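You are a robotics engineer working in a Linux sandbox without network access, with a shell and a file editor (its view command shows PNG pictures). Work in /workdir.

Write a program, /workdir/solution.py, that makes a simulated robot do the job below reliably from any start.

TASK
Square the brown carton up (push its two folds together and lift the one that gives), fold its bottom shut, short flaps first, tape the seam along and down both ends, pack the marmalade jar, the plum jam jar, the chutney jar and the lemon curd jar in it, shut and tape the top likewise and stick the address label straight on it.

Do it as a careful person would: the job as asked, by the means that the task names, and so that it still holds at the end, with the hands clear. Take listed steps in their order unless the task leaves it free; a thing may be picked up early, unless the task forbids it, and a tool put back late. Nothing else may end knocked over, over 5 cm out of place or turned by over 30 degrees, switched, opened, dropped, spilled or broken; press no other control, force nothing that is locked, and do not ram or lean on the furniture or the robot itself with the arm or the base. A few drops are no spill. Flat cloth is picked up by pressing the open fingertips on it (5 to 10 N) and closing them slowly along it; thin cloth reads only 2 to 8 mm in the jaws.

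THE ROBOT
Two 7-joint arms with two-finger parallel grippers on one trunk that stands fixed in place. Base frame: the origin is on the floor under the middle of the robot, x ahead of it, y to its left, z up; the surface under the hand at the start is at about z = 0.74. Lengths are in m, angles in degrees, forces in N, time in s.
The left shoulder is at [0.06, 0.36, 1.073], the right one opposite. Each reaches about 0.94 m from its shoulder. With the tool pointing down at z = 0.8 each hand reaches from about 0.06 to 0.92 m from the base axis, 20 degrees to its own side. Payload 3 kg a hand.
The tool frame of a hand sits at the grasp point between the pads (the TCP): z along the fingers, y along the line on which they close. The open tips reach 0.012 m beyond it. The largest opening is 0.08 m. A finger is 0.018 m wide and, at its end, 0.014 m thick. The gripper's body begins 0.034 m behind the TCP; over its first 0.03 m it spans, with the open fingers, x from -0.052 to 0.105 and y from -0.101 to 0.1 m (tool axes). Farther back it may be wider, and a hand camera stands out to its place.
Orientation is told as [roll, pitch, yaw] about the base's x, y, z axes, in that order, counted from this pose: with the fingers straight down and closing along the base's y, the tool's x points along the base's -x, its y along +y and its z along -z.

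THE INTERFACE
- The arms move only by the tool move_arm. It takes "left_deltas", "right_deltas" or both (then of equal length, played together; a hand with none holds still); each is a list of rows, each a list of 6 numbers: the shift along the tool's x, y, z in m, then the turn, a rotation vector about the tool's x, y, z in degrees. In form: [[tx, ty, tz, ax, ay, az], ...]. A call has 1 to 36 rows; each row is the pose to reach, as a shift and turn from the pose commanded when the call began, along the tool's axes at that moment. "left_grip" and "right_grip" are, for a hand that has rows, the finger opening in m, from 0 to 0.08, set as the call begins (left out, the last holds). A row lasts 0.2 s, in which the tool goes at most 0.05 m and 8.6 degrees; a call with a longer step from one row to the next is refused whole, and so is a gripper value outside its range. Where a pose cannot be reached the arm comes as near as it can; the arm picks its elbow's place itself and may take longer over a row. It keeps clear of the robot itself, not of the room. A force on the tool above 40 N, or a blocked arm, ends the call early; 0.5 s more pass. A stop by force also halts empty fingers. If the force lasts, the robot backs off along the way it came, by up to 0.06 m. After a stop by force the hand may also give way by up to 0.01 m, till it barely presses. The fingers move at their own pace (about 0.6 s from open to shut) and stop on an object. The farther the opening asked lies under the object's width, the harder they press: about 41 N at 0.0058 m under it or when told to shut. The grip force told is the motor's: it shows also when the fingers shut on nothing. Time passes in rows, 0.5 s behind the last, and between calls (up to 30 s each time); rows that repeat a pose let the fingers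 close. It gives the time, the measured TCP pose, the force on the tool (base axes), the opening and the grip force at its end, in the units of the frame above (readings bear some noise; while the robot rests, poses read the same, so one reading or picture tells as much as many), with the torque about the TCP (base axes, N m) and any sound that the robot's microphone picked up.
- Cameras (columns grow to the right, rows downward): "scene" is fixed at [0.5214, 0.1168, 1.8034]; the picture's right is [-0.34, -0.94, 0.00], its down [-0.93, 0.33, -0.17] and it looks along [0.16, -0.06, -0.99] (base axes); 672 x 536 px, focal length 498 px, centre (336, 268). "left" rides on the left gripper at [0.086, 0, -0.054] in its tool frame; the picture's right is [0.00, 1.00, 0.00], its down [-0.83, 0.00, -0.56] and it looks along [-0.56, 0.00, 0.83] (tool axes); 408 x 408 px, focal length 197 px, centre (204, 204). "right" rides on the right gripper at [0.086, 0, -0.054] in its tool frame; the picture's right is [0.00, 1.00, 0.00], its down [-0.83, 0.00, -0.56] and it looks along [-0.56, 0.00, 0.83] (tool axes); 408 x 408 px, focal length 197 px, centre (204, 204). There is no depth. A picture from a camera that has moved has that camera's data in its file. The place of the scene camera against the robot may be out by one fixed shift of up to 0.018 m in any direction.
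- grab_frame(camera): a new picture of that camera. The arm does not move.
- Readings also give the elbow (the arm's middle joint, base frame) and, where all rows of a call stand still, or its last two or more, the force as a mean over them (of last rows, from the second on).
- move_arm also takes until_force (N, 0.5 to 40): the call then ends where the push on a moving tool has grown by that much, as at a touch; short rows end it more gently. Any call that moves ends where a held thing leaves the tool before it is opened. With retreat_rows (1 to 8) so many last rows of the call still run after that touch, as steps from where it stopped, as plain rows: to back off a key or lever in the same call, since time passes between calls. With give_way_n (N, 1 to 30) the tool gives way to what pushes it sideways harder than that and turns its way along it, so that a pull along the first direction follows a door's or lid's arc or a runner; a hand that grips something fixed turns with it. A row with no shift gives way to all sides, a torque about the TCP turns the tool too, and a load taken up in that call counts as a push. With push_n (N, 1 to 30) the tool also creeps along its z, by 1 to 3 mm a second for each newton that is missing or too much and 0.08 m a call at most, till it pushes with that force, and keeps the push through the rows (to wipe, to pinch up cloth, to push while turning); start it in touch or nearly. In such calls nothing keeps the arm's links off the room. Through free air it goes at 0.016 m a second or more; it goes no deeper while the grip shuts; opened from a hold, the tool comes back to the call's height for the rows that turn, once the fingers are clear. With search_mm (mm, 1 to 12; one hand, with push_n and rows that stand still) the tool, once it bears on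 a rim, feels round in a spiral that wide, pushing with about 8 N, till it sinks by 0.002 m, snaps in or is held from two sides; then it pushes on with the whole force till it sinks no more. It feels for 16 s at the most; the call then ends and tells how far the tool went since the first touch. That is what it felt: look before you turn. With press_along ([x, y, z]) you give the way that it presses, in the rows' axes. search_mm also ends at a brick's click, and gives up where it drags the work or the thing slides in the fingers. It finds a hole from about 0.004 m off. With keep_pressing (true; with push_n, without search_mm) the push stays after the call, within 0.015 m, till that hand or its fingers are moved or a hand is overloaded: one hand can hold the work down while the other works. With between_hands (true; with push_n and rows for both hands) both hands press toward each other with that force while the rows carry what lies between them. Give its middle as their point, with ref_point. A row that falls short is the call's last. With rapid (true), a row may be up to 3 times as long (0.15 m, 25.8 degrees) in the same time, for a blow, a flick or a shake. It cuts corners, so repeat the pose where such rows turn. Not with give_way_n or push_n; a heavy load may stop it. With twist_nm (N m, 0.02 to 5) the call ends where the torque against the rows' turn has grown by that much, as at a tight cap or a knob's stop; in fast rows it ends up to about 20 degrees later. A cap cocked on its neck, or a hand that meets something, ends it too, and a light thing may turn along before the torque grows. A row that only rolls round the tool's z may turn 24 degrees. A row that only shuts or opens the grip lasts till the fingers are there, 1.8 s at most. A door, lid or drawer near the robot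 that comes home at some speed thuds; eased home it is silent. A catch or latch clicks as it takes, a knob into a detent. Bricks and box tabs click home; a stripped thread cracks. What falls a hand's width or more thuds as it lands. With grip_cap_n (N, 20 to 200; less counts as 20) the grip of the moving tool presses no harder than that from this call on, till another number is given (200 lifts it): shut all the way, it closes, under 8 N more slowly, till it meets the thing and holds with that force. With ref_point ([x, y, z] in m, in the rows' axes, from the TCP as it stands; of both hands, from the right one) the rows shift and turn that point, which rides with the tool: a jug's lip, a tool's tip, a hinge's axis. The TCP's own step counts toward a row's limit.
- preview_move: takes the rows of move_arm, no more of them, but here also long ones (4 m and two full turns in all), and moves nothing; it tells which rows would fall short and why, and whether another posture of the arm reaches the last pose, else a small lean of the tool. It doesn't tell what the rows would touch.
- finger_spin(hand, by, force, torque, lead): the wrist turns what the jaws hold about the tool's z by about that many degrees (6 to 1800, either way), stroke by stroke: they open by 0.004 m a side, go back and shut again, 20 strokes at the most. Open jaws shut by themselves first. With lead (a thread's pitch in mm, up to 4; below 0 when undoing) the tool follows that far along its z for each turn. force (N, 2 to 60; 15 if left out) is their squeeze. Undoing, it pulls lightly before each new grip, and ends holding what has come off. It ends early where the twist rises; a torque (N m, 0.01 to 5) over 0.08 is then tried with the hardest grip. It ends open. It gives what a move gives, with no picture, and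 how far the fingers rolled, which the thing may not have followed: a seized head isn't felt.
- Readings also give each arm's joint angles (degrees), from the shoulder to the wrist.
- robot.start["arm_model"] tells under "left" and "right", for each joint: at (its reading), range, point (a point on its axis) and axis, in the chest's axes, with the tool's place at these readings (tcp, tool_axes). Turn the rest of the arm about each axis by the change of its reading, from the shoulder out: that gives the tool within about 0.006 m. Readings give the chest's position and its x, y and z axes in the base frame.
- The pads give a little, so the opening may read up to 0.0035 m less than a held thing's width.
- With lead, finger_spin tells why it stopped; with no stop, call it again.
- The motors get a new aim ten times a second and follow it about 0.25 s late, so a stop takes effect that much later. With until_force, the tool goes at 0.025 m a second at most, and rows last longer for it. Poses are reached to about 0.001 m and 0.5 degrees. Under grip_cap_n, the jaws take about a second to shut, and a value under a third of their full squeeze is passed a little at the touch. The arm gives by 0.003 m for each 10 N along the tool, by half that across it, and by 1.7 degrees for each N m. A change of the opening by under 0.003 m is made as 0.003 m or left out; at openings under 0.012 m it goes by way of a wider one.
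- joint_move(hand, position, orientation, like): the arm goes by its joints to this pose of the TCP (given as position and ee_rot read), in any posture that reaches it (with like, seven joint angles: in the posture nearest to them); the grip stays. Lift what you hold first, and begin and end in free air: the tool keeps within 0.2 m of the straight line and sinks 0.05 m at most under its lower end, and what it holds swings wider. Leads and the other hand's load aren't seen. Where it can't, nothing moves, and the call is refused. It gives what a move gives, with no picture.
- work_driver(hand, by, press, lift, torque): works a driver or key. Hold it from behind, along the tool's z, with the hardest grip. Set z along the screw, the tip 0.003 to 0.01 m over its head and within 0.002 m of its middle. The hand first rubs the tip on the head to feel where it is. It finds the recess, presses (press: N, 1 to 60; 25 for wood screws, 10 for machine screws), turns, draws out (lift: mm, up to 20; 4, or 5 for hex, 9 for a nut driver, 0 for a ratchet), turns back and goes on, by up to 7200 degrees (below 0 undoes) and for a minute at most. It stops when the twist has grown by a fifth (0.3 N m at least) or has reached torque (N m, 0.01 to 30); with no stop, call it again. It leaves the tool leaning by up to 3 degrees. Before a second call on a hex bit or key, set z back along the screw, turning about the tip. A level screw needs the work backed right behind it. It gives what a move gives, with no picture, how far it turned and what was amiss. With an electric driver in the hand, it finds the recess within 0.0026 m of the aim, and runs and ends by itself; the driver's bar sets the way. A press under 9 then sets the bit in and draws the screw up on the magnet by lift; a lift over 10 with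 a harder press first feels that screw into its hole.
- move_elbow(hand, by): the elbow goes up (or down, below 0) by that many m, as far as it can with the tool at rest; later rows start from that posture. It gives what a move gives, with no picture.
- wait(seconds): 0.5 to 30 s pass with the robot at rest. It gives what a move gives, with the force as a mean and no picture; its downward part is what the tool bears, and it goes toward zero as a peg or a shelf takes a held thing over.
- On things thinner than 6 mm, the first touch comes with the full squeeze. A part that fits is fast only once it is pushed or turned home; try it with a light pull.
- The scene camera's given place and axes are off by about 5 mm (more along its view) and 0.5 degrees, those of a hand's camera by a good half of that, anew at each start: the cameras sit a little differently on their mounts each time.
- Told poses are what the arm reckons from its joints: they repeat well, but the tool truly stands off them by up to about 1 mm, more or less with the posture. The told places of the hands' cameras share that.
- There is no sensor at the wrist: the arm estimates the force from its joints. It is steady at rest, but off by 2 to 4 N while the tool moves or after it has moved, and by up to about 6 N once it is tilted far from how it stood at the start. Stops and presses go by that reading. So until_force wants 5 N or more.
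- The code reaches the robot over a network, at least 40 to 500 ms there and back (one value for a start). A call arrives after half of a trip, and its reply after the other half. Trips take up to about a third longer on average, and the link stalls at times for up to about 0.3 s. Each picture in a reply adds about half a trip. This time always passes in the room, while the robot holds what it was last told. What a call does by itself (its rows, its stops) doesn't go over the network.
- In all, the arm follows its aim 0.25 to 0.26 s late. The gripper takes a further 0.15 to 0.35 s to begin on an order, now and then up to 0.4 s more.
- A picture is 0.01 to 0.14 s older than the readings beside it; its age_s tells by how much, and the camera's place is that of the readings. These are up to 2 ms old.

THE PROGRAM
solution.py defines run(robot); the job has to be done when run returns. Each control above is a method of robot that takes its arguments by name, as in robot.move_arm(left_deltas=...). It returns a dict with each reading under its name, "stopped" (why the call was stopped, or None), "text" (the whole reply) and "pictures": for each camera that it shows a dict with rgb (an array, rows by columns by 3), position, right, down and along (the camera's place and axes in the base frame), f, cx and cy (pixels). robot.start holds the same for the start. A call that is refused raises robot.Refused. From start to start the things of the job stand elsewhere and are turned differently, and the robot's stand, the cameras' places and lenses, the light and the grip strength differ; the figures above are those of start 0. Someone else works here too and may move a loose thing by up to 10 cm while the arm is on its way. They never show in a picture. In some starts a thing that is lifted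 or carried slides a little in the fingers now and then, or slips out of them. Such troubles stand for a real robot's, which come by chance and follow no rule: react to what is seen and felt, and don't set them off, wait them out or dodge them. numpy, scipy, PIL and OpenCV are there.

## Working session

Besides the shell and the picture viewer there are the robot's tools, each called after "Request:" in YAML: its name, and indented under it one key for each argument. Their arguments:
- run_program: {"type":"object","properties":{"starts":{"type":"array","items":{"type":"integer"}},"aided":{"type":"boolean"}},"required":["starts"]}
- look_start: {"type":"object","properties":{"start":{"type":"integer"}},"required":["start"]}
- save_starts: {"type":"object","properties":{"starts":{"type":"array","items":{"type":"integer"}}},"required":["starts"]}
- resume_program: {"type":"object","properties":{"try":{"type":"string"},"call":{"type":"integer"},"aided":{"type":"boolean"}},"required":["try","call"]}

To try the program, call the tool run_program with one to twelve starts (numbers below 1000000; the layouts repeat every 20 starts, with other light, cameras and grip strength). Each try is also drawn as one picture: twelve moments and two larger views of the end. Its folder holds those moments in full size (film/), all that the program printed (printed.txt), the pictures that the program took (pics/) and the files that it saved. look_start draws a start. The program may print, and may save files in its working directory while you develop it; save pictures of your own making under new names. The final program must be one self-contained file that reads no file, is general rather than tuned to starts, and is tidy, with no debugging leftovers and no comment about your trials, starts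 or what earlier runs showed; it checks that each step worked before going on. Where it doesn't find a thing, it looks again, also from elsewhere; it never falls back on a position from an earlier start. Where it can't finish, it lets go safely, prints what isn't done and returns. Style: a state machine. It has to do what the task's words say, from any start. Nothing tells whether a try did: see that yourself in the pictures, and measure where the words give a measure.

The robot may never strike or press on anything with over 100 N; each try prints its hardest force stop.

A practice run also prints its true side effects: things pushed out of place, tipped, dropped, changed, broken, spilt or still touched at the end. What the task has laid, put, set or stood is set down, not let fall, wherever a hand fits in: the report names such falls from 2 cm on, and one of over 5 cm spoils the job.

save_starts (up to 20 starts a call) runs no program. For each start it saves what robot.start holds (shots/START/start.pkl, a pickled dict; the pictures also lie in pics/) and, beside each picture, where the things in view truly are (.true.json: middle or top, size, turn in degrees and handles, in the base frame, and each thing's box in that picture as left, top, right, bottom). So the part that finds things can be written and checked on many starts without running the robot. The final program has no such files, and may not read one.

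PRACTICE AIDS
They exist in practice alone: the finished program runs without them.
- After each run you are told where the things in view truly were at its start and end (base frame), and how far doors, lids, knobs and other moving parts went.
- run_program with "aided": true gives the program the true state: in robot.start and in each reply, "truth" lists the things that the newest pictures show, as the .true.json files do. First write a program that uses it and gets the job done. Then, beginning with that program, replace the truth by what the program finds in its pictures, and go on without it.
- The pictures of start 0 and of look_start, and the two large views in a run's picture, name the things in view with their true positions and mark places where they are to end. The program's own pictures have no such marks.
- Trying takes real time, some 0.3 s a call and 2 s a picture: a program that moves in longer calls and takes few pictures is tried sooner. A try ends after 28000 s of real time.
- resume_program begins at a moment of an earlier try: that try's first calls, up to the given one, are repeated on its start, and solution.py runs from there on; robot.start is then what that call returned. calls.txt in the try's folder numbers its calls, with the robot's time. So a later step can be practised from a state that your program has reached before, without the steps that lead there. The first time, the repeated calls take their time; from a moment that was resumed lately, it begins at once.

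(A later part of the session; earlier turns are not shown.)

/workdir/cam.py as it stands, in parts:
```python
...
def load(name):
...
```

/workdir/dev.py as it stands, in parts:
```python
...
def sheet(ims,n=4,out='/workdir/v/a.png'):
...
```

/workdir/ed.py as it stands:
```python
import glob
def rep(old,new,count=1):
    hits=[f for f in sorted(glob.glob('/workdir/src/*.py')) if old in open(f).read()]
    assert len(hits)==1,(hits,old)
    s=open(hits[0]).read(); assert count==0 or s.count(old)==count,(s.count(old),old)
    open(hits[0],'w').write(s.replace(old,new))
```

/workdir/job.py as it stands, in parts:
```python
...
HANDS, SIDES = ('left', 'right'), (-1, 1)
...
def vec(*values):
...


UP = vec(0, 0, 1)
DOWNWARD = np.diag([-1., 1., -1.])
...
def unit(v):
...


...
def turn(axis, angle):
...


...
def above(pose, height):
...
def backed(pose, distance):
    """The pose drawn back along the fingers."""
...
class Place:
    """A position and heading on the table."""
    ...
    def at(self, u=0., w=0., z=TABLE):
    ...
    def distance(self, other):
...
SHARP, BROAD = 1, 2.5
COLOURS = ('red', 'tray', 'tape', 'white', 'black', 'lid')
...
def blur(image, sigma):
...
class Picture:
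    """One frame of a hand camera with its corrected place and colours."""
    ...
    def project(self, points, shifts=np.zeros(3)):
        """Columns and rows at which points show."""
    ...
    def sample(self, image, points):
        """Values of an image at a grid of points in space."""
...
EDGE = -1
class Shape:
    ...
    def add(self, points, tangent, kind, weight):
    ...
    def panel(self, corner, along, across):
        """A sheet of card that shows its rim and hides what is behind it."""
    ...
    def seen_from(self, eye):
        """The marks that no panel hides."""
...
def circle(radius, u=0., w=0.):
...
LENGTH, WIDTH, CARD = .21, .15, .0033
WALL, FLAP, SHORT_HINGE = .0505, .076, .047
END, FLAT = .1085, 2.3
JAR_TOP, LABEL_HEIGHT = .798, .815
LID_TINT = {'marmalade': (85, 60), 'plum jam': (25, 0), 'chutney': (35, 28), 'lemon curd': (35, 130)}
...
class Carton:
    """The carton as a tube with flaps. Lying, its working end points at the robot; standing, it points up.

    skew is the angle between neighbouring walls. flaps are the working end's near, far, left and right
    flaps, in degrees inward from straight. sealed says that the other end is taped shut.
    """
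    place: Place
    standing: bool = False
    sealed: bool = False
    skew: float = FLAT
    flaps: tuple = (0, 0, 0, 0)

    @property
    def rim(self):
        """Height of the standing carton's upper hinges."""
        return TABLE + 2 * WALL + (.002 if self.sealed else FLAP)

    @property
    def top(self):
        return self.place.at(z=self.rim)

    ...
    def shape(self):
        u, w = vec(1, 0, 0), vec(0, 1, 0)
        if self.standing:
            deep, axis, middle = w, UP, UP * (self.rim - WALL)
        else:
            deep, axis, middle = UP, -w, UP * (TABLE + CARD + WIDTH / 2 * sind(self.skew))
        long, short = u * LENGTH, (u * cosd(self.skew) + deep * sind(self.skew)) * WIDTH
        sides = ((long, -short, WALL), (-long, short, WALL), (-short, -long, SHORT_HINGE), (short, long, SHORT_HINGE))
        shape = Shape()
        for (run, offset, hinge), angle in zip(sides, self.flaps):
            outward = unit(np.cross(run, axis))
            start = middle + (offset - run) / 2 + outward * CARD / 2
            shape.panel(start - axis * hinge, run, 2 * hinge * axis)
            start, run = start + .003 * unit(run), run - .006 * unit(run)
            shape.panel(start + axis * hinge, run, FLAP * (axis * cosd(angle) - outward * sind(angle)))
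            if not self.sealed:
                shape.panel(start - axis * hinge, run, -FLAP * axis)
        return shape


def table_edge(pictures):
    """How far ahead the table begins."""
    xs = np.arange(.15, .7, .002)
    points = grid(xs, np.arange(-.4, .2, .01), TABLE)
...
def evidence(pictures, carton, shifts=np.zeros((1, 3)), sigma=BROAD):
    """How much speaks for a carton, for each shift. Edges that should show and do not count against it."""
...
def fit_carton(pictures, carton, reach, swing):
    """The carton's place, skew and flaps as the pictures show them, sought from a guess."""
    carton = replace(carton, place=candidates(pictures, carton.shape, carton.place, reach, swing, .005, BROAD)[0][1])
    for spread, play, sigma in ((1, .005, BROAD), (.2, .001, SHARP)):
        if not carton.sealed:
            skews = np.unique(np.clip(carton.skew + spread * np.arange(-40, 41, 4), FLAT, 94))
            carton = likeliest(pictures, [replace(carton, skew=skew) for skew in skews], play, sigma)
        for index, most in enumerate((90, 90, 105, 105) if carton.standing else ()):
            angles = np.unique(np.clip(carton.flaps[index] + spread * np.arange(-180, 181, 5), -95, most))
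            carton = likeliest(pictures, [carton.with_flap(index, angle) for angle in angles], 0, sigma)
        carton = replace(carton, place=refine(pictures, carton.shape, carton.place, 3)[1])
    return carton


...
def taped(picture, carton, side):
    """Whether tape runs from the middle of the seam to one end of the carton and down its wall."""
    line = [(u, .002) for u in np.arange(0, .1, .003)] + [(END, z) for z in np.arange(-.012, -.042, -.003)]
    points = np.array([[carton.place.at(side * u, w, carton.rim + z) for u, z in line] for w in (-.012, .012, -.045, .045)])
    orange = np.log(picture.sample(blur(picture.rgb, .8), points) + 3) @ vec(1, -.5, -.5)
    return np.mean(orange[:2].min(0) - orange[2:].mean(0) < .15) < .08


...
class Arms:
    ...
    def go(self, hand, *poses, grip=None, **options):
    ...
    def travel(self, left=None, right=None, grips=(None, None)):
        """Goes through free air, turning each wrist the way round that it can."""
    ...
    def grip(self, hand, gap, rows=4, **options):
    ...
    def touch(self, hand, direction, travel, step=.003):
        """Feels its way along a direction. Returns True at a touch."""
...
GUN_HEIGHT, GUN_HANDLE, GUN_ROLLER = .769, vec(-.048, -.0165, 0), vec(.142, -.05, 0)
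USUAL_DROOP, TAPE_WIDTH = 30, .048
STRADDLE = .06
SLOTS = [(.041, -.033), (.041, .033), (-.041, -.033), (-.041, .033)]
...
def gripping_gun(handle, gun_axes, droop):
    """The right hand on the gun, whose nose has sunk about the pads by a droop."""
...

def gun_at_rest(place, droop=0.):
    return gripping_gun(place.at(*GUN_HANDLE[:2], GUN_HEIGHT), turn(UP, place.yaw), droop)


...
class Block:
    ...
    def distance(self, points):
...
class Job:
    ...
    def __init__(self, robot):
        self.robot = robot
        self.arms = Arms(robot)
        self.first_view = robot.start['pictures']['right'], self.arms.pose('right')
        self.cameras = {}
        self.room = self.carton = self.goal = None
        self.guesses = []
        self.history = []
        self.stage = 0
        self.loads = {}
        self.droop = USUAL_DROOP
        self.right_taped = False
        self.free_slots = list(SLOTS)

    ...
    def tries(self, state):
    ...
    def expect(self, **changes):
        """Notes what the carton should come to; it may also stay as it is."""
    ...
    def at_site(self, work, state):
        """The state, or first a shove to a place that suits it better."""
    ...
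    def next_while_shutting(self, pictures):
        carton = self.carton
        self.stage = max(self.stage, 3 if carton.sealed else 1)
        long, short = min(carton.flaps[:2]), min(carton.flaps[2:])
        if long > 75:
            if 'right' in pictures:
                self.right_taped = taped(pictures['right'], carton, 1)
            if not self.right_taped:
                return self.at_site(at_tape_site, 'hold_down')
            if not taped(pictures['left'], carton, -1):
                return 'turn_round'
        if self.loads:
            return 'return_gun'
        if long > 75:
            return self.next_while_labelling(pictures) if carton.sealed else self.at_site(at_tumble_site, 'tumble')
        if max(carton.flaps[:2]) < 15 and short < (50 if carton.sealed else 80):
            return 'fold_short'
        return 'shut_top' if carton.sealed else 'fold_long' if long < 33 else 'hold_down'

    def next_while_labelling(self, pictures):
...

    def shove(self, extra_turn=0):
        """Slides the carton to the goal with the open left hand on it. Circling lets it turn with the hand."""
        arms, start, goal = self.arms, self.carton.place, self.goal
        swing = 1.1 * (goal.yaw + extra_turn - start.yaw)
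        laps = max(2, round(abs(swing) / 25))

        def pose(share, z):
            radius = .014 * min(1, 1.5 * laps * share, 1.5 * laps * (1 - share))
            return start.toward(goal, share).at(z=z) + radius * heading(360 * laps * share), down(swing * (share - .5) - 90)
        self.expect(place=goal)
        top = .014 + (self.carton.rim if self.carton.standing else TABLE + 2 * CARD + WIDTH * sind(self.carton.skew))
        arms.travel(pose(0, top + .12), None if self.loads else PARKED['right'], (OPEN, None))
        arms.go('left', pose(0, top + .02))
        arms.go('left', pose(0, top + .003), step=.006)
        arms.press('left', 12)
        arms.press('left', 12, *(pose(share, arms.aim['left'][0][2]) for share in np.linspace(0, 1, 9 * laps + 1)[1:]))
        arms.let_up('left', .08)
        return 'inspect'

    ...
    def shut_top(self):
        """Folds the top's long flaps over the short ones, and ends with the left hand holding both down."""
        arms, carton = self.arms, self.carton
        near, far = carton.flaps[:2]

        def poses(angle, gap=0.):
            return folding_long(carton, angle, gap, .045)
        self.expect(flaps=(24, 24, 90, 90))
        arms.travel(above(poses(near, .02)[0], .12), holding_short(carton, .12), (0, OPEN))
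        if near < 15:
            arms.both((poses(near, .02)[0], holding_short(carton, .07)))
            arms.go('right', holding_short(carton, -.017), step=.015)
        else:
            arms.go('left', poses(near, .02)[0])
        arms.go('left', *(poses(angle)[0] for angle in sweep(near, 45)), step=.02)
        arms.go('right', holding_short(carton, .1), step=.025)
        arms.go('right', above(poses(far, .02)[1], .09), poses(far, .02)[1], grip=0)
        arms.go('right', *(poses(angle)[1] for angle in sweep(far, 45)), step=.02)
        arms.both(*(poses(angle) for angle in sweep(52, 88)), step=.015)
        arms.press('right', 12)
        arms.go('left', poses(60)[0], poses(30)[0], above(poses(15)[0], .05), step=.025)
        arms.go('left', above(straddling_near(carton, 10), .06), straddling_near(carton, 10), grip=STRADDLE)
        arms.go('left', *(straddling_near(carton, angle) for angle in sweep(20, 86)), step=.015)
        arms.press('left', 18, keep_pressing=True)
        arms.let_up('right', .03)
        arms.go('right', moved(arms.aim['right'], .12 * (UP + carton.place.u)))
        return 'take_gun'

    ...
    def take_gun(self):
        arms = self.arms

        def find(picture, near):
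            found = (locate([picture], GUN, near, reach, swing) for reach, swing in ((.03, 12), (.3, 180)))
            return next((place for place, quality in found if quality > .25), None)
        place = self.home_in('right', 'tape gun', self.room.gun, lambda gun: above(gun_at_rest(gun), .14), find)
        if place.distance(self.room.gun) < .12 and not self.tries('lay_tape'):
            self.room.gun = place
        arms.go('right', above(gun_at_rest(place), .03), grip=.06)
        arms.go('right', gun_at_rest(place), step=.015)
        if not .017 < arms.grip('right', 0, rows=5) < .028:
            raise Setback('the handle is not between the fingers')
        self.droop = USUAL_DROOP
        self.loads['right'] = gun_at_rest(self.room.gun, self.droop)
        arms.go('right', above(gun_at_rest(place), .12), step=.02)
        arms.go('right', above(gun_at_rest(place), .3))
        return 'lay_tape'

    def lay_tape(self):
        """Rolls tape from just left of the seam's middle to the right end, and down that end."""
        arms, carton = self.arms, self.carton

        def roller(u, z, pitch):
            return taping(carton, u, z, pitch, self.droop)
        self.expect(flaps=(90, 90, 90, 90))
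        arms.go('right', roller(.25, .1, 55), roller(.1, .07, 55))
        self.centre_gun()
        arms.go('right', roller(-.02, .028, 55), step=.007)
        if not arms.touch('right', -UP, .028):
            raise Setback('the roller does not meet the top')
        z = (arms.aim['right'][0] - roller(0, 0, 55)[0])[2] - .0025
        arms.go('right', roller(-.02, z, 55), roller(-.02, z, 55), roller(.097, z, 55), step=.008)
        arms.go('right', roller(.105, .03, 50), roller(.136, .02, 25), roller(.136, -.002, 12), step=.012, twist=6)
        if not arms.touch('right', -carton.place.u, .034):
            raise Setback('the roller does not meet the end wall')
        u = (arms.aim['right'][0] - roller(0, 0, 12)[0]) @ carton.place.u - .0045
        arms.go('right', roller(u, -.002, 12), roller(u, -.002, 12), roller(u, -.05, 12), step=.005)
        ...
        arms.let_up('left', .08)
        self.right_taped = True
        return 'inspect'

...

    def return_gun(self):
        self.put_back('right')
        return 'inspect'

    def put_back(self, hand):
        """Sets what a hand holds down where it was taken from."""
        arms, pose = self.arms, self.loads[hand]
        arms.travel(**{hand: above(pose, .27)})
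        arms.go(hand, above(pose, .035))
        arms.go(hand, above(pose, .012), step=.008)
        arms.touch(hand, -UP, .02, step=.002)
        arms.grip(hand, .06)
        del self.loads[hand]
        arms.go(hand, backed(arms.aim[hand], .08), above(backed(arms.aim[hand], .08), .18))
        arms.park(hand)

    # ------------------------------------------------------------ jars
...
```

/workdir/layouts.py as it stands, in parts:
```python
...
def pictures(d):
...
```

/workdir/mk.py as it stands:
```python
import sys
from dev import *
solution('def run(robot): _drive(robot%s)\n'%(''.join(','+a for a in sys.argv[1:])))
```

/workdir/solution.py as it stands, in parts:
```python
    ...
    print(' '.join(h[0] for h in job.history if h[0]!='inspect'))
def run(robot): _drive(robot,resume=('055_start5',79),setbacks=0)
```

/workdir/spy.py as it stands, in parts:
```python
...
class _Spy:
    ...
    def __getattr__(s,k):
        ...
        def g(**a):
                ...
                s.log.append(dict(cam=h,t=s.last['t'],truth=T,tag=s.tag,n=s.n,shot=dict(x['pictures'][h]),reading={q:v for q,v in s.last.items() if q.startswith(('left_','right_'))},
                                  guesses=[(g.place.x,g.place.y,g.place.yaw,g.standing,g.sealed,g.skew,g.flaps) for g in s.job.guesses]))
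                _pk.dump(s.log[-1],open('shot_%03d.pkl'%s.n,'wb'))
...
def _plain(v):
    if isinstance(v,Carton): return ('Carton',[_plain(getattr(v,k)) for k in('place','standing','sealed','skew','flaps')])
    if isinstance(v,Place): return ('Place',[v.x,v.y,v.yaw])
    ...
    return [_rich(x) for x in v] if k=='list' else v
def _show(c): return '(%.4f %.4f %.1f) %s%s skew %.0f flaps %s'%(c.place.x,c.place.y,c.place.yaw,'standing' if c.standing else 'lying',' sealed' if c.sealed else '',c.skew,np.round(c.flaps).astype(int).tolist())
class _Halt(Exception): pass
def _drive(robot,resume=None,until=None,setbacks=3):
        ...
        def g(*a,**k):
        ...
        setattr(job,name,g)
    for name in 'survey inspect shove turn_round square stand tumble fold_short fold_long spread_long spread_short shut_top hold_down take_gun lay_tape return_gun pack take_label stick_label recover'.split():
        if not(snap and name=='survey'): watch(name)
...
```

```bash
cd /workdir; cut -c1-190 runs/056_start5/trace.txt | sed -n '150,175p'; cat >> dev.py <<'EOF'
def rec(d,n): return pickle.load(open('/workdir/runs/%s/shot_%03d.pkl'%(d,n),'rb'))
def cams(d):
    for f in sorted(glob.glob('/workdir/runs/%s/state_*.pkl'%d))[::-1]:
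        return {h:v[1] for h,v in pickle.load(open(f,'rb'))['job'][1]['cameras'][1].items()}
def P(d,n):
    e=rec(d,n); h=e['cam']; r=e['reading']
    tool=vec(*r[h+'_position']),Rotation.from_euler('xyz',r[h+'_ee_rot'],degrees=True).as_matrix()@DOWNWARD
    return Picture(e['shot'],tool,r[h+'_finger_gap'],*cams(d)[h])
def G(d,n): return [Carton(Place(*g[:3]),*g[3:]) for g in rec(d,n)['guesses']]
def draw(p,c,scale=1):
    im=cv2.resize(np.uint8(np.clip(p.rgb,0,255)),None,fx=scale,fy=scale,interpolation=cv2.INTER_CUBIC).copy()
    if c is None: return im
    sh,pl=(c.shape,c.place) if isinstance(c,Carton) else c
    ax,o=turn(UP,pl.yaw),pl.at(z=0); m=sh.seen_from((p.eye-o)@ax); x,y=p.project(o+m[:,:3]@ax.T)
    for a,b in zip(x,y):
        if abs(a)<999 and abs(b)<999: cv2.circle(im,(int((a+.5)*scale),int((b+.5)*scale)),1,(0,0,255),-1)
    return im
EOF
python3 -c "
from dev import *
d='056_start5'
sheet([draw(P(d,n),None) for n in (103,112,113,151,169,178,179,89)],4)"
```

```text
   204 t416.1 m L [0.494, -0.141, 1.003] F[-0.9, -1.5, -1.0] g0.0497 q[27, 19, 20, 110, 28, 40, -79] 
== inspect call 204 t416
   205 t418.2 m L [0.504, -0.1, 1.106] F[-1.4, -0.7, -0.9] g0.0798 q[35, 15, 13, 94, -4, 72, -55] 
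  . recognise (0.4762 -0.2136 -103.6) standing skew 88 flaps [50, 49, 74, 50] q0.167
       true {'bottom_c': [0.477, -0.215, 0.917], 'yaw': -103.3, 'bottom': [90, 90, 90, 90], 'top': [None, None, None, 1], 'skew': 87} 2.2s
== return_gun call 206 t418
   207 t423.4 m R [0.489, -0.549, 1.039] F[-1.0, -0.9, 1.7] g0.0000 q[12, -25, -39, 153, -5, 24, -27] heard: thud STOP stopped in row 12 (right hand): the held thing left the tool; the comma
  SETBACK stopped in row 12 (right hand): the held thing left the tool; the commanded pose is now the measured one
== recover call 207 t423
```

View /workdir/v/a.png

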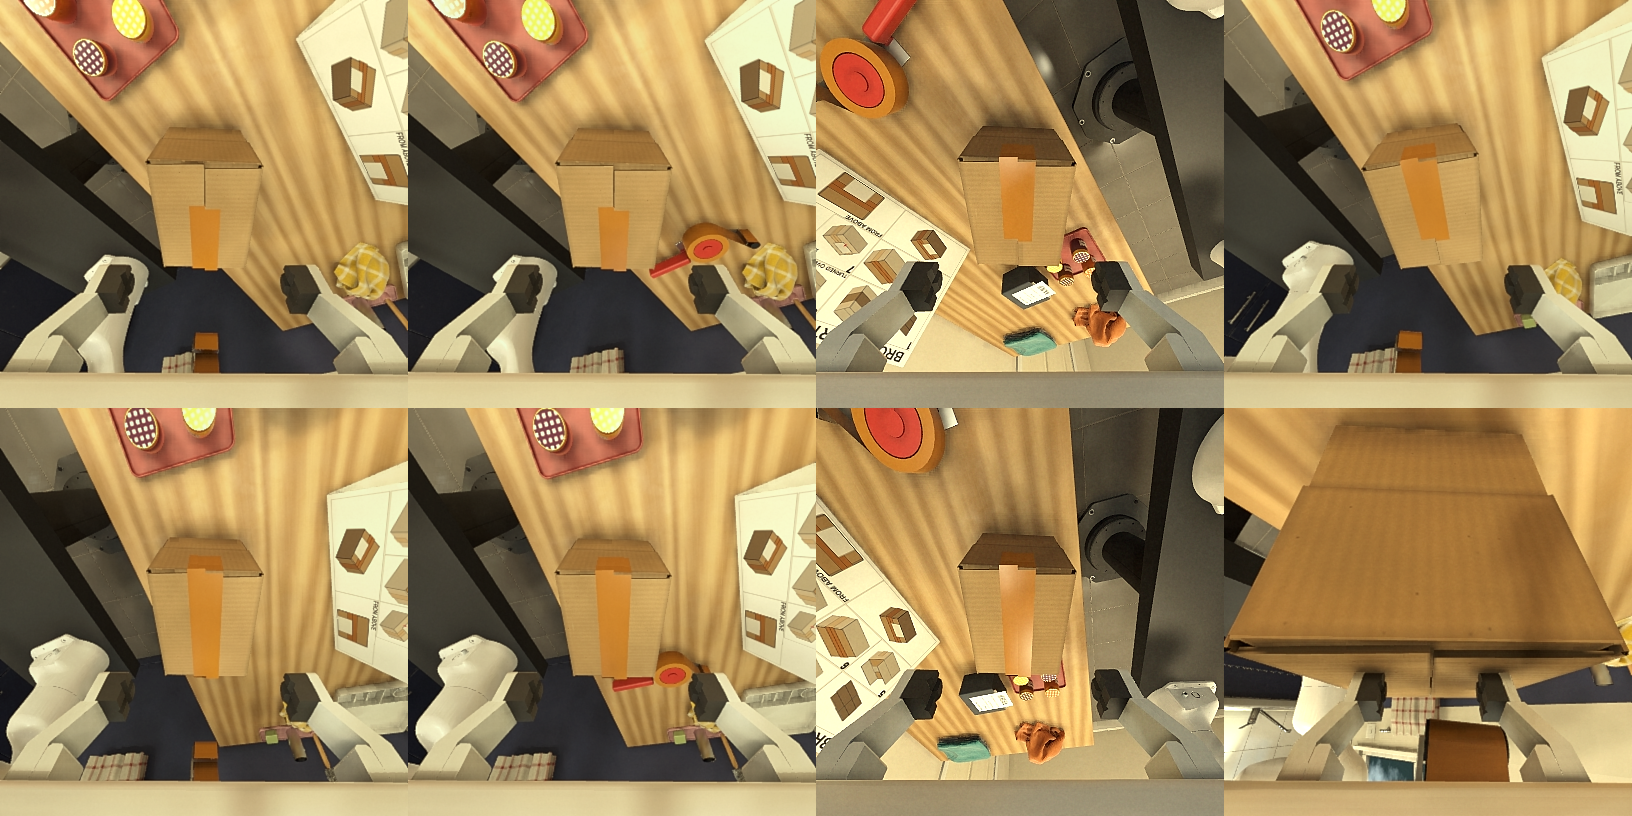

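```bash
cd /workdir; cut -c1-150 runs/056_start5/trace.txt | sed -n '126,150p'; ls runs/056_start5/film; tail -5 runs/056_start5/calls.txt | cut -c1-300; python3 -c "
from dev import *
d='056_start5'
sheet([draw(P(d,n),None) for n in (89,91,93,159,194,196,169,206)],4)"
```

```text
   182 t374.9 m L [0.494, -0.141, 0.958] F[-1.0, -1.9, 0.3] g0.0697 q[28, 23, 19, 112, 29, 36, -82] 
   183 t376.2 m L [0.493, -0.141, 0.936] F[-0.9, -1.6, -0.9] g0.0497 q[28, 25, 20, 112, 30, 33, -83] 
   184 t377.6 m L [0.495, -0.141, 0.933] F[-2.2, -0.3, 17.6] g0.0499 q[28, 25, 20, 112, 30, 33, -83] 
== take_gun call 184 t378
   185 t379.4 m R [0.489, -0.547, 0.908] F[-0.3, 0.7, 0.5] g0.0800 q[15, 3, -38, 143, 4, 34, -29] 
  . locate (0.5374 -0.5258 3.8) q0.57 0.2s
   187 t380.9 m R [0.491, -0.545, 0.799] F[0.1, -1.6, 0.5] g0.0600 q[8, 22, -27, 141, 29, 21, -48] 
   188 t382.1 m R [0.49, -0.544, 0.769] F[-0.5, 0.3, 0.1] g0.0600 q[4, 27, -22, 140, 34, 18, -52] 
   189 t384.4 m R [0.49, -0.545, 0.769] F[-1.4, 0.9, 1.8] g0.0221 q[4, 27, -22, 140, 34, 18, -51] 
   190 t387.0 m R [0.491, -0.545, 0.889] F[-1.3, -0.7, -3.4] g0.0221 q[16, 7, -39, 143, 8, 32, -33] 
   191 t388.6 m R [0.491, -0.545, 1.069] F[-1.2, -1.0, -3.7] g0.0221 q[16, -17, -38, 133, -12, 60, -18] 
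== lay_tape call 191 t389
   192 t391.8 m R [0.433, -0.39, 1.162] F[-1.8, -2.0, -4.8] g0.0221 q[21, 8, -39, 103, 21, 134, -22] 
   193 t393.7 m R [0.461, -0.275, 1.133] F[-2.5, -1.6, -4.4] g0.0221 q[30, 11, -37, 106, 34, 127, -12] 
  . band [0.014  0.4578] 0.0s
   195 t395.4 m R [0.461, -0.274, 1.132] F[-2.8, -1.3, -4.2] g0.0221 q[29, 14, -36, 103, 34, 131, -14] 
  . band [0.003  0.5172] 0.0s
   197 t396.5 m R [0.461, -0.274, 1.12] F[-3.1, -1.6, -4.3] g0.0221 q[29, 15, -36, 104, 33, 130, -15] 
   198 t398.4 m R [0.461, -0.274, 1.108] F[-2.2, -1.4, -4.5] g0.0221 q[29, 15, -36, 105, 33, 129, -16] heard: rip STOP stopped in row 7 (right hand): 
   199 t402.4 m R [0.433, -0.388, 1.107] F[-2.3, -1.3, 2.0] g0.0219 q[21, 14, -38, 106, 21, 132, -29] heard: rip, rip 
   200 t406.7 m R [0.401, -0.52, 0.987] F[-1.8, -3.0, -4.2] g0.0221 q[-3, 36, -32, 101, 15, 134, -86] 
   201 t408.5 m R [0.403, -0.51, 0.986] F[-3.5, -3.5, -4.9] g0.0221 q[-2, 36, -31, 102, 16, 133, -85] heard: rip STOP stopped in row 6 (right hand): t
   202 t411.5 m R [0.404, -0.508, 0.94] F[-4.3, -10.4, -3.3] g0.0223 q[-4, 40, -29, 102, 17, 129, -85] heard: rip 
   203 t414.3 m R [0.388, -0.567, 1.152] F[-2.3, -2.3, -4.6] g0.0223 q[8, 20, -45, 95, 0, 140, -53] heard: snap 
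   204 t416.1 m L [0.494, -0.141, 1.003] F[-0.9, -1.5, -1.0] g0.0497 q[27, 19, 20, 110, 28, 40, -79] 
00_0s.png
01_28s.png
02_56s.png
03_83s.png
04_109s.png
05_139s.png
06_168s.png
07_211s.png
08_252s.png
09_301s.png
10_376s.png
11_423s.png
203 414.3 s move_arm
204 416.1 s move_arm
205 418.2 s move_arm
206 418.3 s grab_frame
207 423.4 s move_arm
```

View /workdir/v/a.png

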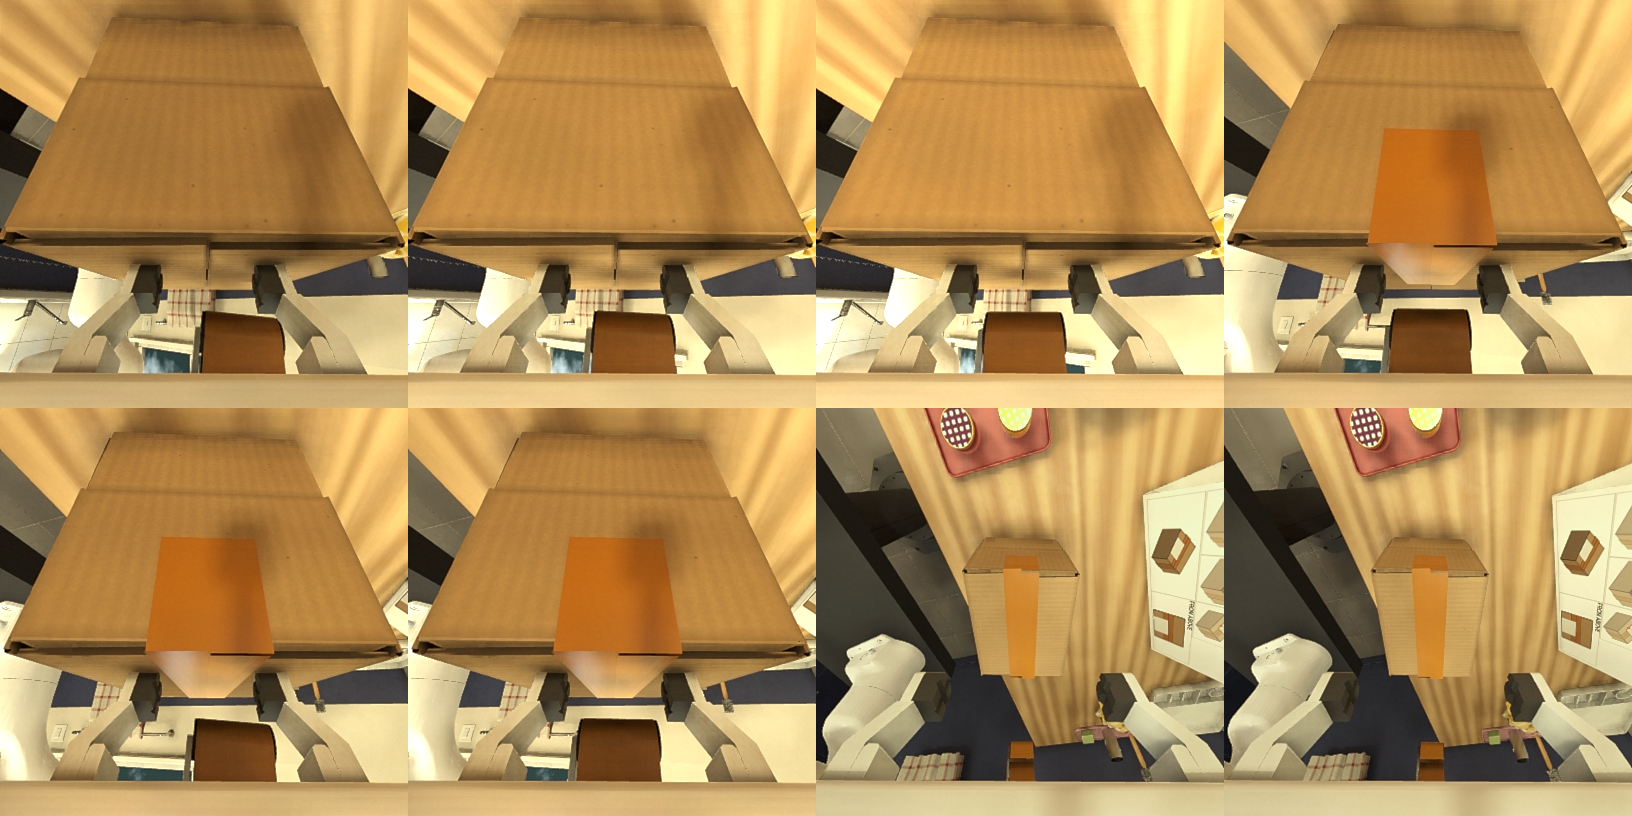

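```bash
cd /workdir
python3 - <<'EOF'
from dev import *
np.set_printoptions(linewidth=220,precision=2,suppress=True)
d='056_start5'
for n,pl,side in ((113,Place(.4736,-.2158,-123.9),1),(179,Place(.4756,-.2146,-103.8),1),(178,Place(.4756,-.2146,-103.8),-1),(112,Place(.4736,-.2158,-123.9),-1)):
    p=P(d,n); c=Carton(pl,True)
    line=[(u,.002) for u in np.arange(0,.1,.01)]+[(END,z) for z in np.arange(-.012,-.07,-.008)]
    pts=np.array([[c.place.at(side*u,w,c.rim+z) for u,z in line] for w in (-.015,.015,-.035,.035)])
    L=np.log(p.sample(blur(p.rgb,.8),pts)+3)
    D=L[:2]-L[2:]
    print(n,'orange',(D@vec(1,-.5,-.5))[0]); print('    orange',(D@vec(1,-.5,-.5))[1]); print('    norm  ',np.linalg.norm(D,axis=2)[0]); print('    norm  ',np.linalg.norm(D,axis=2)[1])
EOF
```

```text
113 orange [0.44 0.45 0.44 0.43 0.44 0.42 0.41 0.44 0.38 0.24 0.46 0.41 0.39 0.37 0.37 0.31 0.14 0.04]
    orange [0.46 0.45 0.46 0.44 0.44 0.44 0.4  0.3  0.21 0.12 0.47 0.48 0.39 0.4  0.4  0.38 0.26 0.08]
    norm   [0.64 0.67 0.66 0.64 0.69 0.63 0.63 0.69 0.57 0.29 0.59 0.49 0.46 0.43 0.43 0.35 0.17 0.04]
    norm   [0.68 0.66 0.7  0.65 0.63 0.65 0.61 0.39 0.23 0.1  0.6  0.64 0.47 0.47 0.49 0.51 0.35 0.15]
179 orange [0.02 0.06 0.12 0.19 0.22 0.28 0.28 0.3  0.28 0.24 0.49 0.42 0.37 0.42 0.4  0.37 0.19 0.04]
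    orange [ 0.26  0.27  0.27  0.28  0.26  0.25  0.21  0.13  0.05 -0.02  0.36  0.51  0.42  0.44  0.48  0.47  0.33  0.12]
    norm   [0.31 0.21 0.14 0.18 0.23 0.31 0.33 0.4  0.37 0.27 0.59 0.48 0.42 0.47 0.45 0.43 0.24 0.05]
    norm   [0.31 0.33 0.32 0.33 0.3  0.29 0.23 0.12 0.22 0.32 0.39 0.69 0.51 0.52 0.61 0.61 0.43 0.18]
178 orange [0.41 0.42 0.44 0.44 0.44 0.44 0.43 0.42 0.4  0.38 0.48 0.41 0.4  0.4  0.4  0.28 0.09 0.01]
    orange [0.47 0.47 0.47 0.47 0.45 0.44 0.42 0.4  0.36 0.33 0.46 0.42 0.42 0.41 0.39 0.25 0.06 0.  ]
    norm   [0.58 0.57 0.62 0.62 0.62 0.64 0.61 0.58 0.56 0.51 0.7  0.55 0.52 0.54 0.55 0.39 0.12 0.03]
    norm   [0.73 0.75 0.74 0.74 0.71 0.69 0.65 0.62 0.53 0.46 0.69 0.59 0.59 0.56 0.52 0.34 0.07 0.02]
112 orange [ 0.46  0.47  0.47  0.46  0.08 -0.   -0.01 -0.   -0.01 -0.01  0.02  0.01  0.01  0.01  0.01  0.    0.    0.01]
    orange [ 0.4   0.42  0.43  0.3  -0.01 -0.01  0.01  0.01  0.01  0.01  0.    0.01  0.01  0.01  0.01  0.01  0.02  0.01]
    norm   [0.7  0.71 0.72 0.68 0.08 0.02 0.04 0.02 0.04 0.04 0.09 0.06 0.04 0.04 0.03 0.01 0.01 0.02]
    norm   [0.58 0.61 0.63 0.44 0.01 0.03 0.06 0.05 0.04 0.05 0.   0.02 0.01 0.02 0.01 0.01 0.03 0.02]
```

```bash
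cd /workdir; python3 - <<'EOF'
from ed import rep
rep('''    flaps, in degrees inward from straight. sealed says that the other end is taped shut.
''','''    flaps, in degrees inward from straight. tape lists the halves of its seam that are taped (-1 is the
    left one, 1 the right one). sealed says that the other end is taped shut.
''')
rep('''    flaps: tuple = (0, 0, 0, 0)
''','''    flaps: tuple = (0, 0, 0, 0)
    tape: tuple = ()
''')
rep('''                shape.panel(start - axis * hinge, run, -FLAP * axis)
''','''                shape.panel(start - axis * hinge, run, -FLAP * axis)
        for side in self.tape:
            for border in (-TAPE_WIDTH / 2, TAPE_WIDTH / 2):
                corner = vec(side * END, border, self.rim + CARD)
                shape.line(corner, corner * (0, 1, 1))
                shape.line(corner, corner - UP * .055)
''')
rep("END, FLAT = .1085, 2.3\n","END, FLAT, TAPE_WIDTH = .1085, 2.3, .048\n")
rep("USUAL_DROOP, TAPE_WIDTH = 30, .048\n","USUAL_DROOP = 25\n")
rep("(90, 90, 105, 105) if carton.standing else ()","(90, 90, 105, 105) if carton.standing and not carton.tape else ()")
rep('''    line = [(u, .002) for u in np.arange(0, .1, .003)] + [(END, z) for z in np.arange(-.012, -.042, -.003)]
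    points = np.array([[carton.place.at(side * u, w, carton.rim + z) for u, z in line] for w in (-.012, .012, -.045, .045)])
    orange = np.log(picture.sample(blur(picture.rgb, .8), points) + 3) @ vec(1, -.5, -.5)
    return np.mean(orange[:2].min(0) - orange[2:].mean(0) < .15) < .08
''','''    line = [(u, .002) for u in np.arange(-.01, .1, .003)] + [(END, z) for z in np.arange(-.006, -.05, -.003)]
    points = np.array([[carton.place.at(side * u, w, carton.rim + z) for u, z in line] for w in (-.015, .015, -.035, .035)])
    shades = np.log(picture.sample(blur(picture.rgb, .8), points) + 3)
    bare = np.linalg.norm(shades[:2] - shades[2:], axis=2) < .1
    return all(np.convolve(row, np.ones(4)).max() < 4 for row in bare)
''')
rep("        self.right_taped = False\n        self.free_slots","        self.gun_astray = False\n        self.free_slots")
rep('''        long, short = min(carton.flaps[:2]), min(carton.flaps[2:])
        if long > 75:
            if 'right' in pictures:
                self.right_taped = taped(pictures['right'], carton, 1)
            if not self.right_taped:
                return self.at_site(at_tape_site, 'hold_down')
            if not taped(pictures['left'], carton, -1):
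                return 'turn_round'
        if self.loads:
            return 'return_gun'
        if long > 75:
            return self.next_while_labelling(pictures) if carton.sealed else self.at_site(at_tumble_site, 'tumble')
''','''        long, short = min(carton.flaps[:2]), min(carton.flaps[2:])
        if carton.tape:
            doubted = pictures if self.tries('lay_tape') < 5 else {}
            bare = [side for hand, side in zip(HANDS, SIDES)
                    if side not in carton.tape or hand in doubted and not taped(pictures[hand], carton, side)]
            if bare:
                return self.at_site(at_tape_site, 'hold_down') if 1 in bare else 'turn_round'
        if self.loads:
            return 'return_gun'
        if len(carton.tape) == 2:
            if self.gun_astray and self.tries('tidy_gun') < 2:
                return 'tidy_gun'
            return self.next_while_labelling(pictures) if carton.sealed else self.at_site(at_tumble_site, 'tumble')
''')
rep('''    def shove(self, extra_turn=0):''','''    def shove(self, half_turn=False):''')
rep('''        swing = 1.1 * (goal.yaw + extra_turn - start.yaw)
''','''        swing = 1.04 * (goal.yaw + 180 * half_turn - start.yaw)
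''')
rep('''        self.expect(place=goal)
        top =''','''        self.expect(place=goal, tape=tuple(-side if half_turn else side for side in self.carton.tape))
        top =''')
rep('''        self.right_taped = False
        return self.shove(180)''','''        return self.shove(half_turn=True)''')
rep('''        self.expect(flaps=(90, 90, 90, 90))
        arms.go('right', roller(.25''','''        arms.go('right', roller(.25''')
rep('''        z = (arms.aim['right'][0] - roller(0, 0, 55)[0])[2] - .0025
''','''        self.expect(flaps=(90, 90, 90, 90), tape=tuple({*carton.tape, 1}))
        z = (arms.aim['right'][0] - roller(0, 0, 55)[0])[2] - .0025
''')
rep("        self.right_taped = True\n","")
rep('''        self.droop = USUAL_DROOP
        self.loads['right'] = gun_at_rest(self.room.gun, self.droop)
''','''        self.droop, self.gun_astray = USUAL_DROOP, True
        self.loads['right'] = gun_at_rest(self.room.gun)
''')
rep('''                self.loads['right'] = gun_at_rest(self.room.gun, self.droop)
                return
''','''                return
''')
rep('''    def return_gun(self):
''','''    def tidy_gun(self):
        """Brings a gun that has slipped out of the hand back to its place."""
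        self.take_gun()
        return 'return_gun'

    def return_gun(self):
''')
rep('''        arms.travel(**{hand: above(pose, .27)})
        arms.go(hand, above(pose, .035))
        arms.go(hand, above(pose, .012), step=.008)
        arms.touch(hand, -UP, .02, step=.002)
        arms.grip(hand, .06)
        del self.loads[hand]
        arms.go(hand, backed(arms.aim[hand], .08), above(backed(arms.aim[hand], .08), .18))
''','''        arms.travel(**{hand: above(pose, .27)})
        arms.go(hand, above(pose, .11))
        arms.go(hand, above(pose, .01), step=.012)
        arms.touch(hand, -UP, .013, step=.002)
        arms.grip(hand, .06)
        del self.loads[hand]
        self.gun_astray &= hand != 'right'
        arms.go(hand, above(pose, .2))
''')
rep('''def gun_at_rest(place, droop=0.):
    return gripping_gun(place.at(*GUN_HANDLE[:2], GUN_HEIGHT), turn(UP, place.yaw), droop)
''','''def gun_at_rest(place):
    return gripping_gun(place.at(*GUN_HANDLE[:2], GUN_HEIGHT), turn(UP, place.yaw), 0)
''')
rep("        if place.distance(self.room.gun) < .12 and not self.tries('lay_tape'):","        if not self.gun_astray:")
rep("        self.expect(flaps=(24, 24, 90, 90))\n","        self.carton = replace(carton, flaps=(24, 24, 90, 90))\n        self.guesses = [self.carton, carton]\n")
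import re
s=open('spy.py').read()
s=s.replace("('place','standing','sealed','skew','flaps')])","('place','standing','sealed','skew','flaps','tape')])").replace("g.skew,g.flaps)","g.skew,g.flaps,g.tape)").replace("np.round(c.flaps).astype(int).tolist())","np.round(c.flaps).astype(int).tolist()+['T']*bool(c.tape)+list(c.tape))").replace("lay_tape return_gun","lay_tape tidy_gun return_gun")
open('spy.py','w').write(s)
EOF
python3 - <<'EOF'
from dev import *
d='056_start5'
for ns,tape in (((103,),(1,)),((112,113),(1,)),((151,),(-1,)),((169,),(-1,1)),((178,179),(-1,1))):
    ps=[P(d,n) for n in ns]; g=G(d,ns[0])[0]
    out=[]
    for t in ((),(1,),(-1,),(-1,1)):
        c=fit_carton(ps,replace(g,tape=t,flaps=(90,)*4 if t else (47,47,98,98)),.03,20)
        out.append('%s %.1f'%(t,evidence(ps,c,sigma=SHARP)[0]))
        if t==tape: b=c
    print(ns,tape,out,b.place,[taped(p,b,s) for p,s in zip(ps,SIDES)])
d='055_start5'
ns=sorted(int(f[-7:-4]) for f in glob.glob('runs/%s/shot_*'%d))[-2:]
for k in (1,2):
    ps=[P(d,n) for n in ns[:k]]; g=G(d,ns[0])[0]
    print(ns,[(t,round(float(evidence(ps,fit_carton(ps,replace(g,tape=t,flaps=(90,)*4 if t else (47,47,98,98)),.03,20),sigma=SHARP)[0]),1)) for t in ((),(1,),(-1,1))])
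EOF
```

```text
(103,) (1,) ['() 58.1', '(1,) 58.8', '(-1,) 55.5', '(-1, 1) 59.3'] Place(x=np.float64(0.4743999999999999), y=np.float64(-0.21519999999999992), yaw=np.float64(-124.27103238823798)) [False]
(112, 113) (1,) ['() 101.8', '(1,) 114.0', '(-1,) 102.6', '(-1, 1) 116.4'] Place(x=np.float64(0.47359999999999985), y=np.float64(-0.21659999999999993), yaw=np.float64(-123.35989689254895)) [False, True]
(151,) (-1,) ['() 48.1', '(1,) 46.9', '(-1,) 57.6', '(-1, 1) 58.4'] Place(x=np.float64(0.4749999999999999), y=np.float64(-0.21499999999999989), yaw=np.float64(-104.4981584021001)) [True]
(169,) (-1, 1) ['() 58.9', '(1,) 55.6', '(-1,) 61.1', '(-1, 1) 65.0'] Place(x=np.float64(0.4755999999999999), y=np.float64(-0.2147999999999999), yaw=np.float64(-104.10767176109053)) [True]
(178, 179) (-1, 1) ['() 93.2', '(1,) 99.1', '(-1,) 96.2', '(-1, 1) 111.2'] Place(x=np.float64(0.4761999999999999), y=np.float64(-0.21659999999999988), yaw=np.float64(-103.8473473337508)) [True, True]
[73, 74] [((), 71.0), ((1,), 50.3), ((-1, 1), 46.4)]
[73, 74] [((), 135.7), ((1,), 87.8), ((-1, 1), 81.1)]
```

```bash
cd /workdir; python3 - <<'EOF'
from ed import rep
rep('''    def patch(self, corners, z, colour, edge=.5, margin=.004):
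        """A level patch of one colour with its corners anticlockwise."""
        corners = np.array([(x, y, z) for x, y in corners])
        for start, end in zip(corners, np.roll(corners, -1, 0)):
            self.line(start, end, edge)
            points = self.marks[-math.ceil(np.linalg.norm(end - start) / .008):, :3]
            for side in (1, -1):
                self.add(points + side * margin * unit(np.cross(UP, end - start)), UP, COLOURS.index(colour), side)
        return self
''','''    def border(self, start, end, colour, inward, edge=1.):
        """An edge with a colour on its inward side and not on the other."""
        points = self.line(start, end, edge)
        for side in (1, -1):
            self.add(points + side * inward, UP, COLOURS.index(colour), side)

    def patch(self, corners, z, colour, edge=.5, margin=.004):
        """A level patch of one colour with its corners anticlockwise."""
        corners = np.array([(x, y, z) for x, y in corners])
        for start, end in zip(corners, np.roll(corners, -1, 0)):
            self.border(start, end, colour, margin * unit(np.cross(UP, end - start)), edge)
        return self
''')
rep('''        self.add(start + np.outer((np.arange(count) + .5) / count, end - start), end - start, EDGE, weight)
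''','''        points = start + np.outer((np.arange(count) + .5) / count, end - start)
        self.add(points, end - start, EDGE, weight)
        return points
''')
rep('''            for border in (-TAPE_WIDTH / 2, TAPE_WIDTH / 2):
                corner = vec(side * END, border, self.rim + CARD)
                shape.line(corner, corner * (0, 1, 1))
                shape.line(corner, corner - UP * .055)
''','''            for outward in (-w, w):
                corner = vec(side * END, 0, self.rim + CARD) + outward * TAPE_WIDTH / 2
                for end in (corner * (0, 1, 1), corner - UP * .055):
                    shape.border(corner, end, 'tape', -.006 * outward)
''')
EOF
python3 - <<'EOF'
from dev import *
d='056_start5'
for ns,tape in (((103,),(1,)),((112,113),(1,)),((151,),(-1,)),((169,),(-1,1)),((178,179),(-1,1))):
    ps=[P(d,n) for n in ns]; g=G(d,ns[0])[0]
    out=[]
    for t in ((),(1,),(-1,),(-1,1)):
        c=fit_carton(ps,replace(g,tape=t,flaps=(90,)*4 if t else (47,47,98,98)),.03,20)
        out.append('%s %.1f'%(t,evidence(ps,c,sigma=SHARP)[0]))
        if t==tape: b=c
    print(ns,tape,out,np.round([b.place.x,b.place.y,b.place.yaw],4),[taped(p,b,s) for p,s in zip(ps,SIDES)])
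for d in ('055_start5','055_start19'):
  ns=sorted(int(f[-7:-4]) for f in glob.glob('runs/%s/shot_*'%d))[-2:]
  for k in (1,2):
    ps=[P(d,n) for n in ns[:k]]; g=G(d,ns[0])[0]
    print(ns,[(t,round(float(evidence(ps,fit_carton(ps,replace(g,tape=t,flaps=(90,)*4 if t else (47,47,98,98)),.03,20),sigma=SHARP)[0]),1)) for t in ((),(1,),(-1,1))])
EOF
```

```text
(103,) (1,) ['() 58.1', '(1,) 82.1', '(-1,) 61.9', '(-1, 1) 89.0'] [   0.4744   -0.2152 -124.271 ] [False]
(112, 113) (1,) ['() 101.8', '(1,) 149.3', '(-1,) 115.2', '(-1, 1) 164.8'] [   0.4736   -0.2166 -123.3599] [False, True]
(151,) (-1,) ['() 48.1', '(1,) 52.9', '(-1,) 88.8', '(-1, 1) 95.5'] [   0.475    -0.215  -104.4982] [True]
(169,) (-1, 1) ['() 58.9', '(1,) 73.8', '(-1,) 90.5', '(-1, 1) 112.6'] [   0.4756   -0.2148 -103.8473] [True]
(178, 179) (-1, 1) ['() 93.2', '(1,) 129.4', '(-1,) 126.0', '(-1, 1) 171.8'] [   0.4762   -0.2164 -103.8473] [True, True]
[73, 74] [((), 71.0), ((1,), 52.1), ((-1, 1), 47.1)]
[73, 74] [((), 135.7), ((1,), 87.9), ((-1, 1), 79.8)]
[64, 65] [((), 67.2), ((1,), 46.2), ((-1, 1), 41.4)]
[64, 65] [((), 118.9), ((1,), 79.3), ((-1, 1), 73.5)]
```

```bash
cd /workdir; python3 mk.py setbacks=0; nproc
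```

```text
2
```

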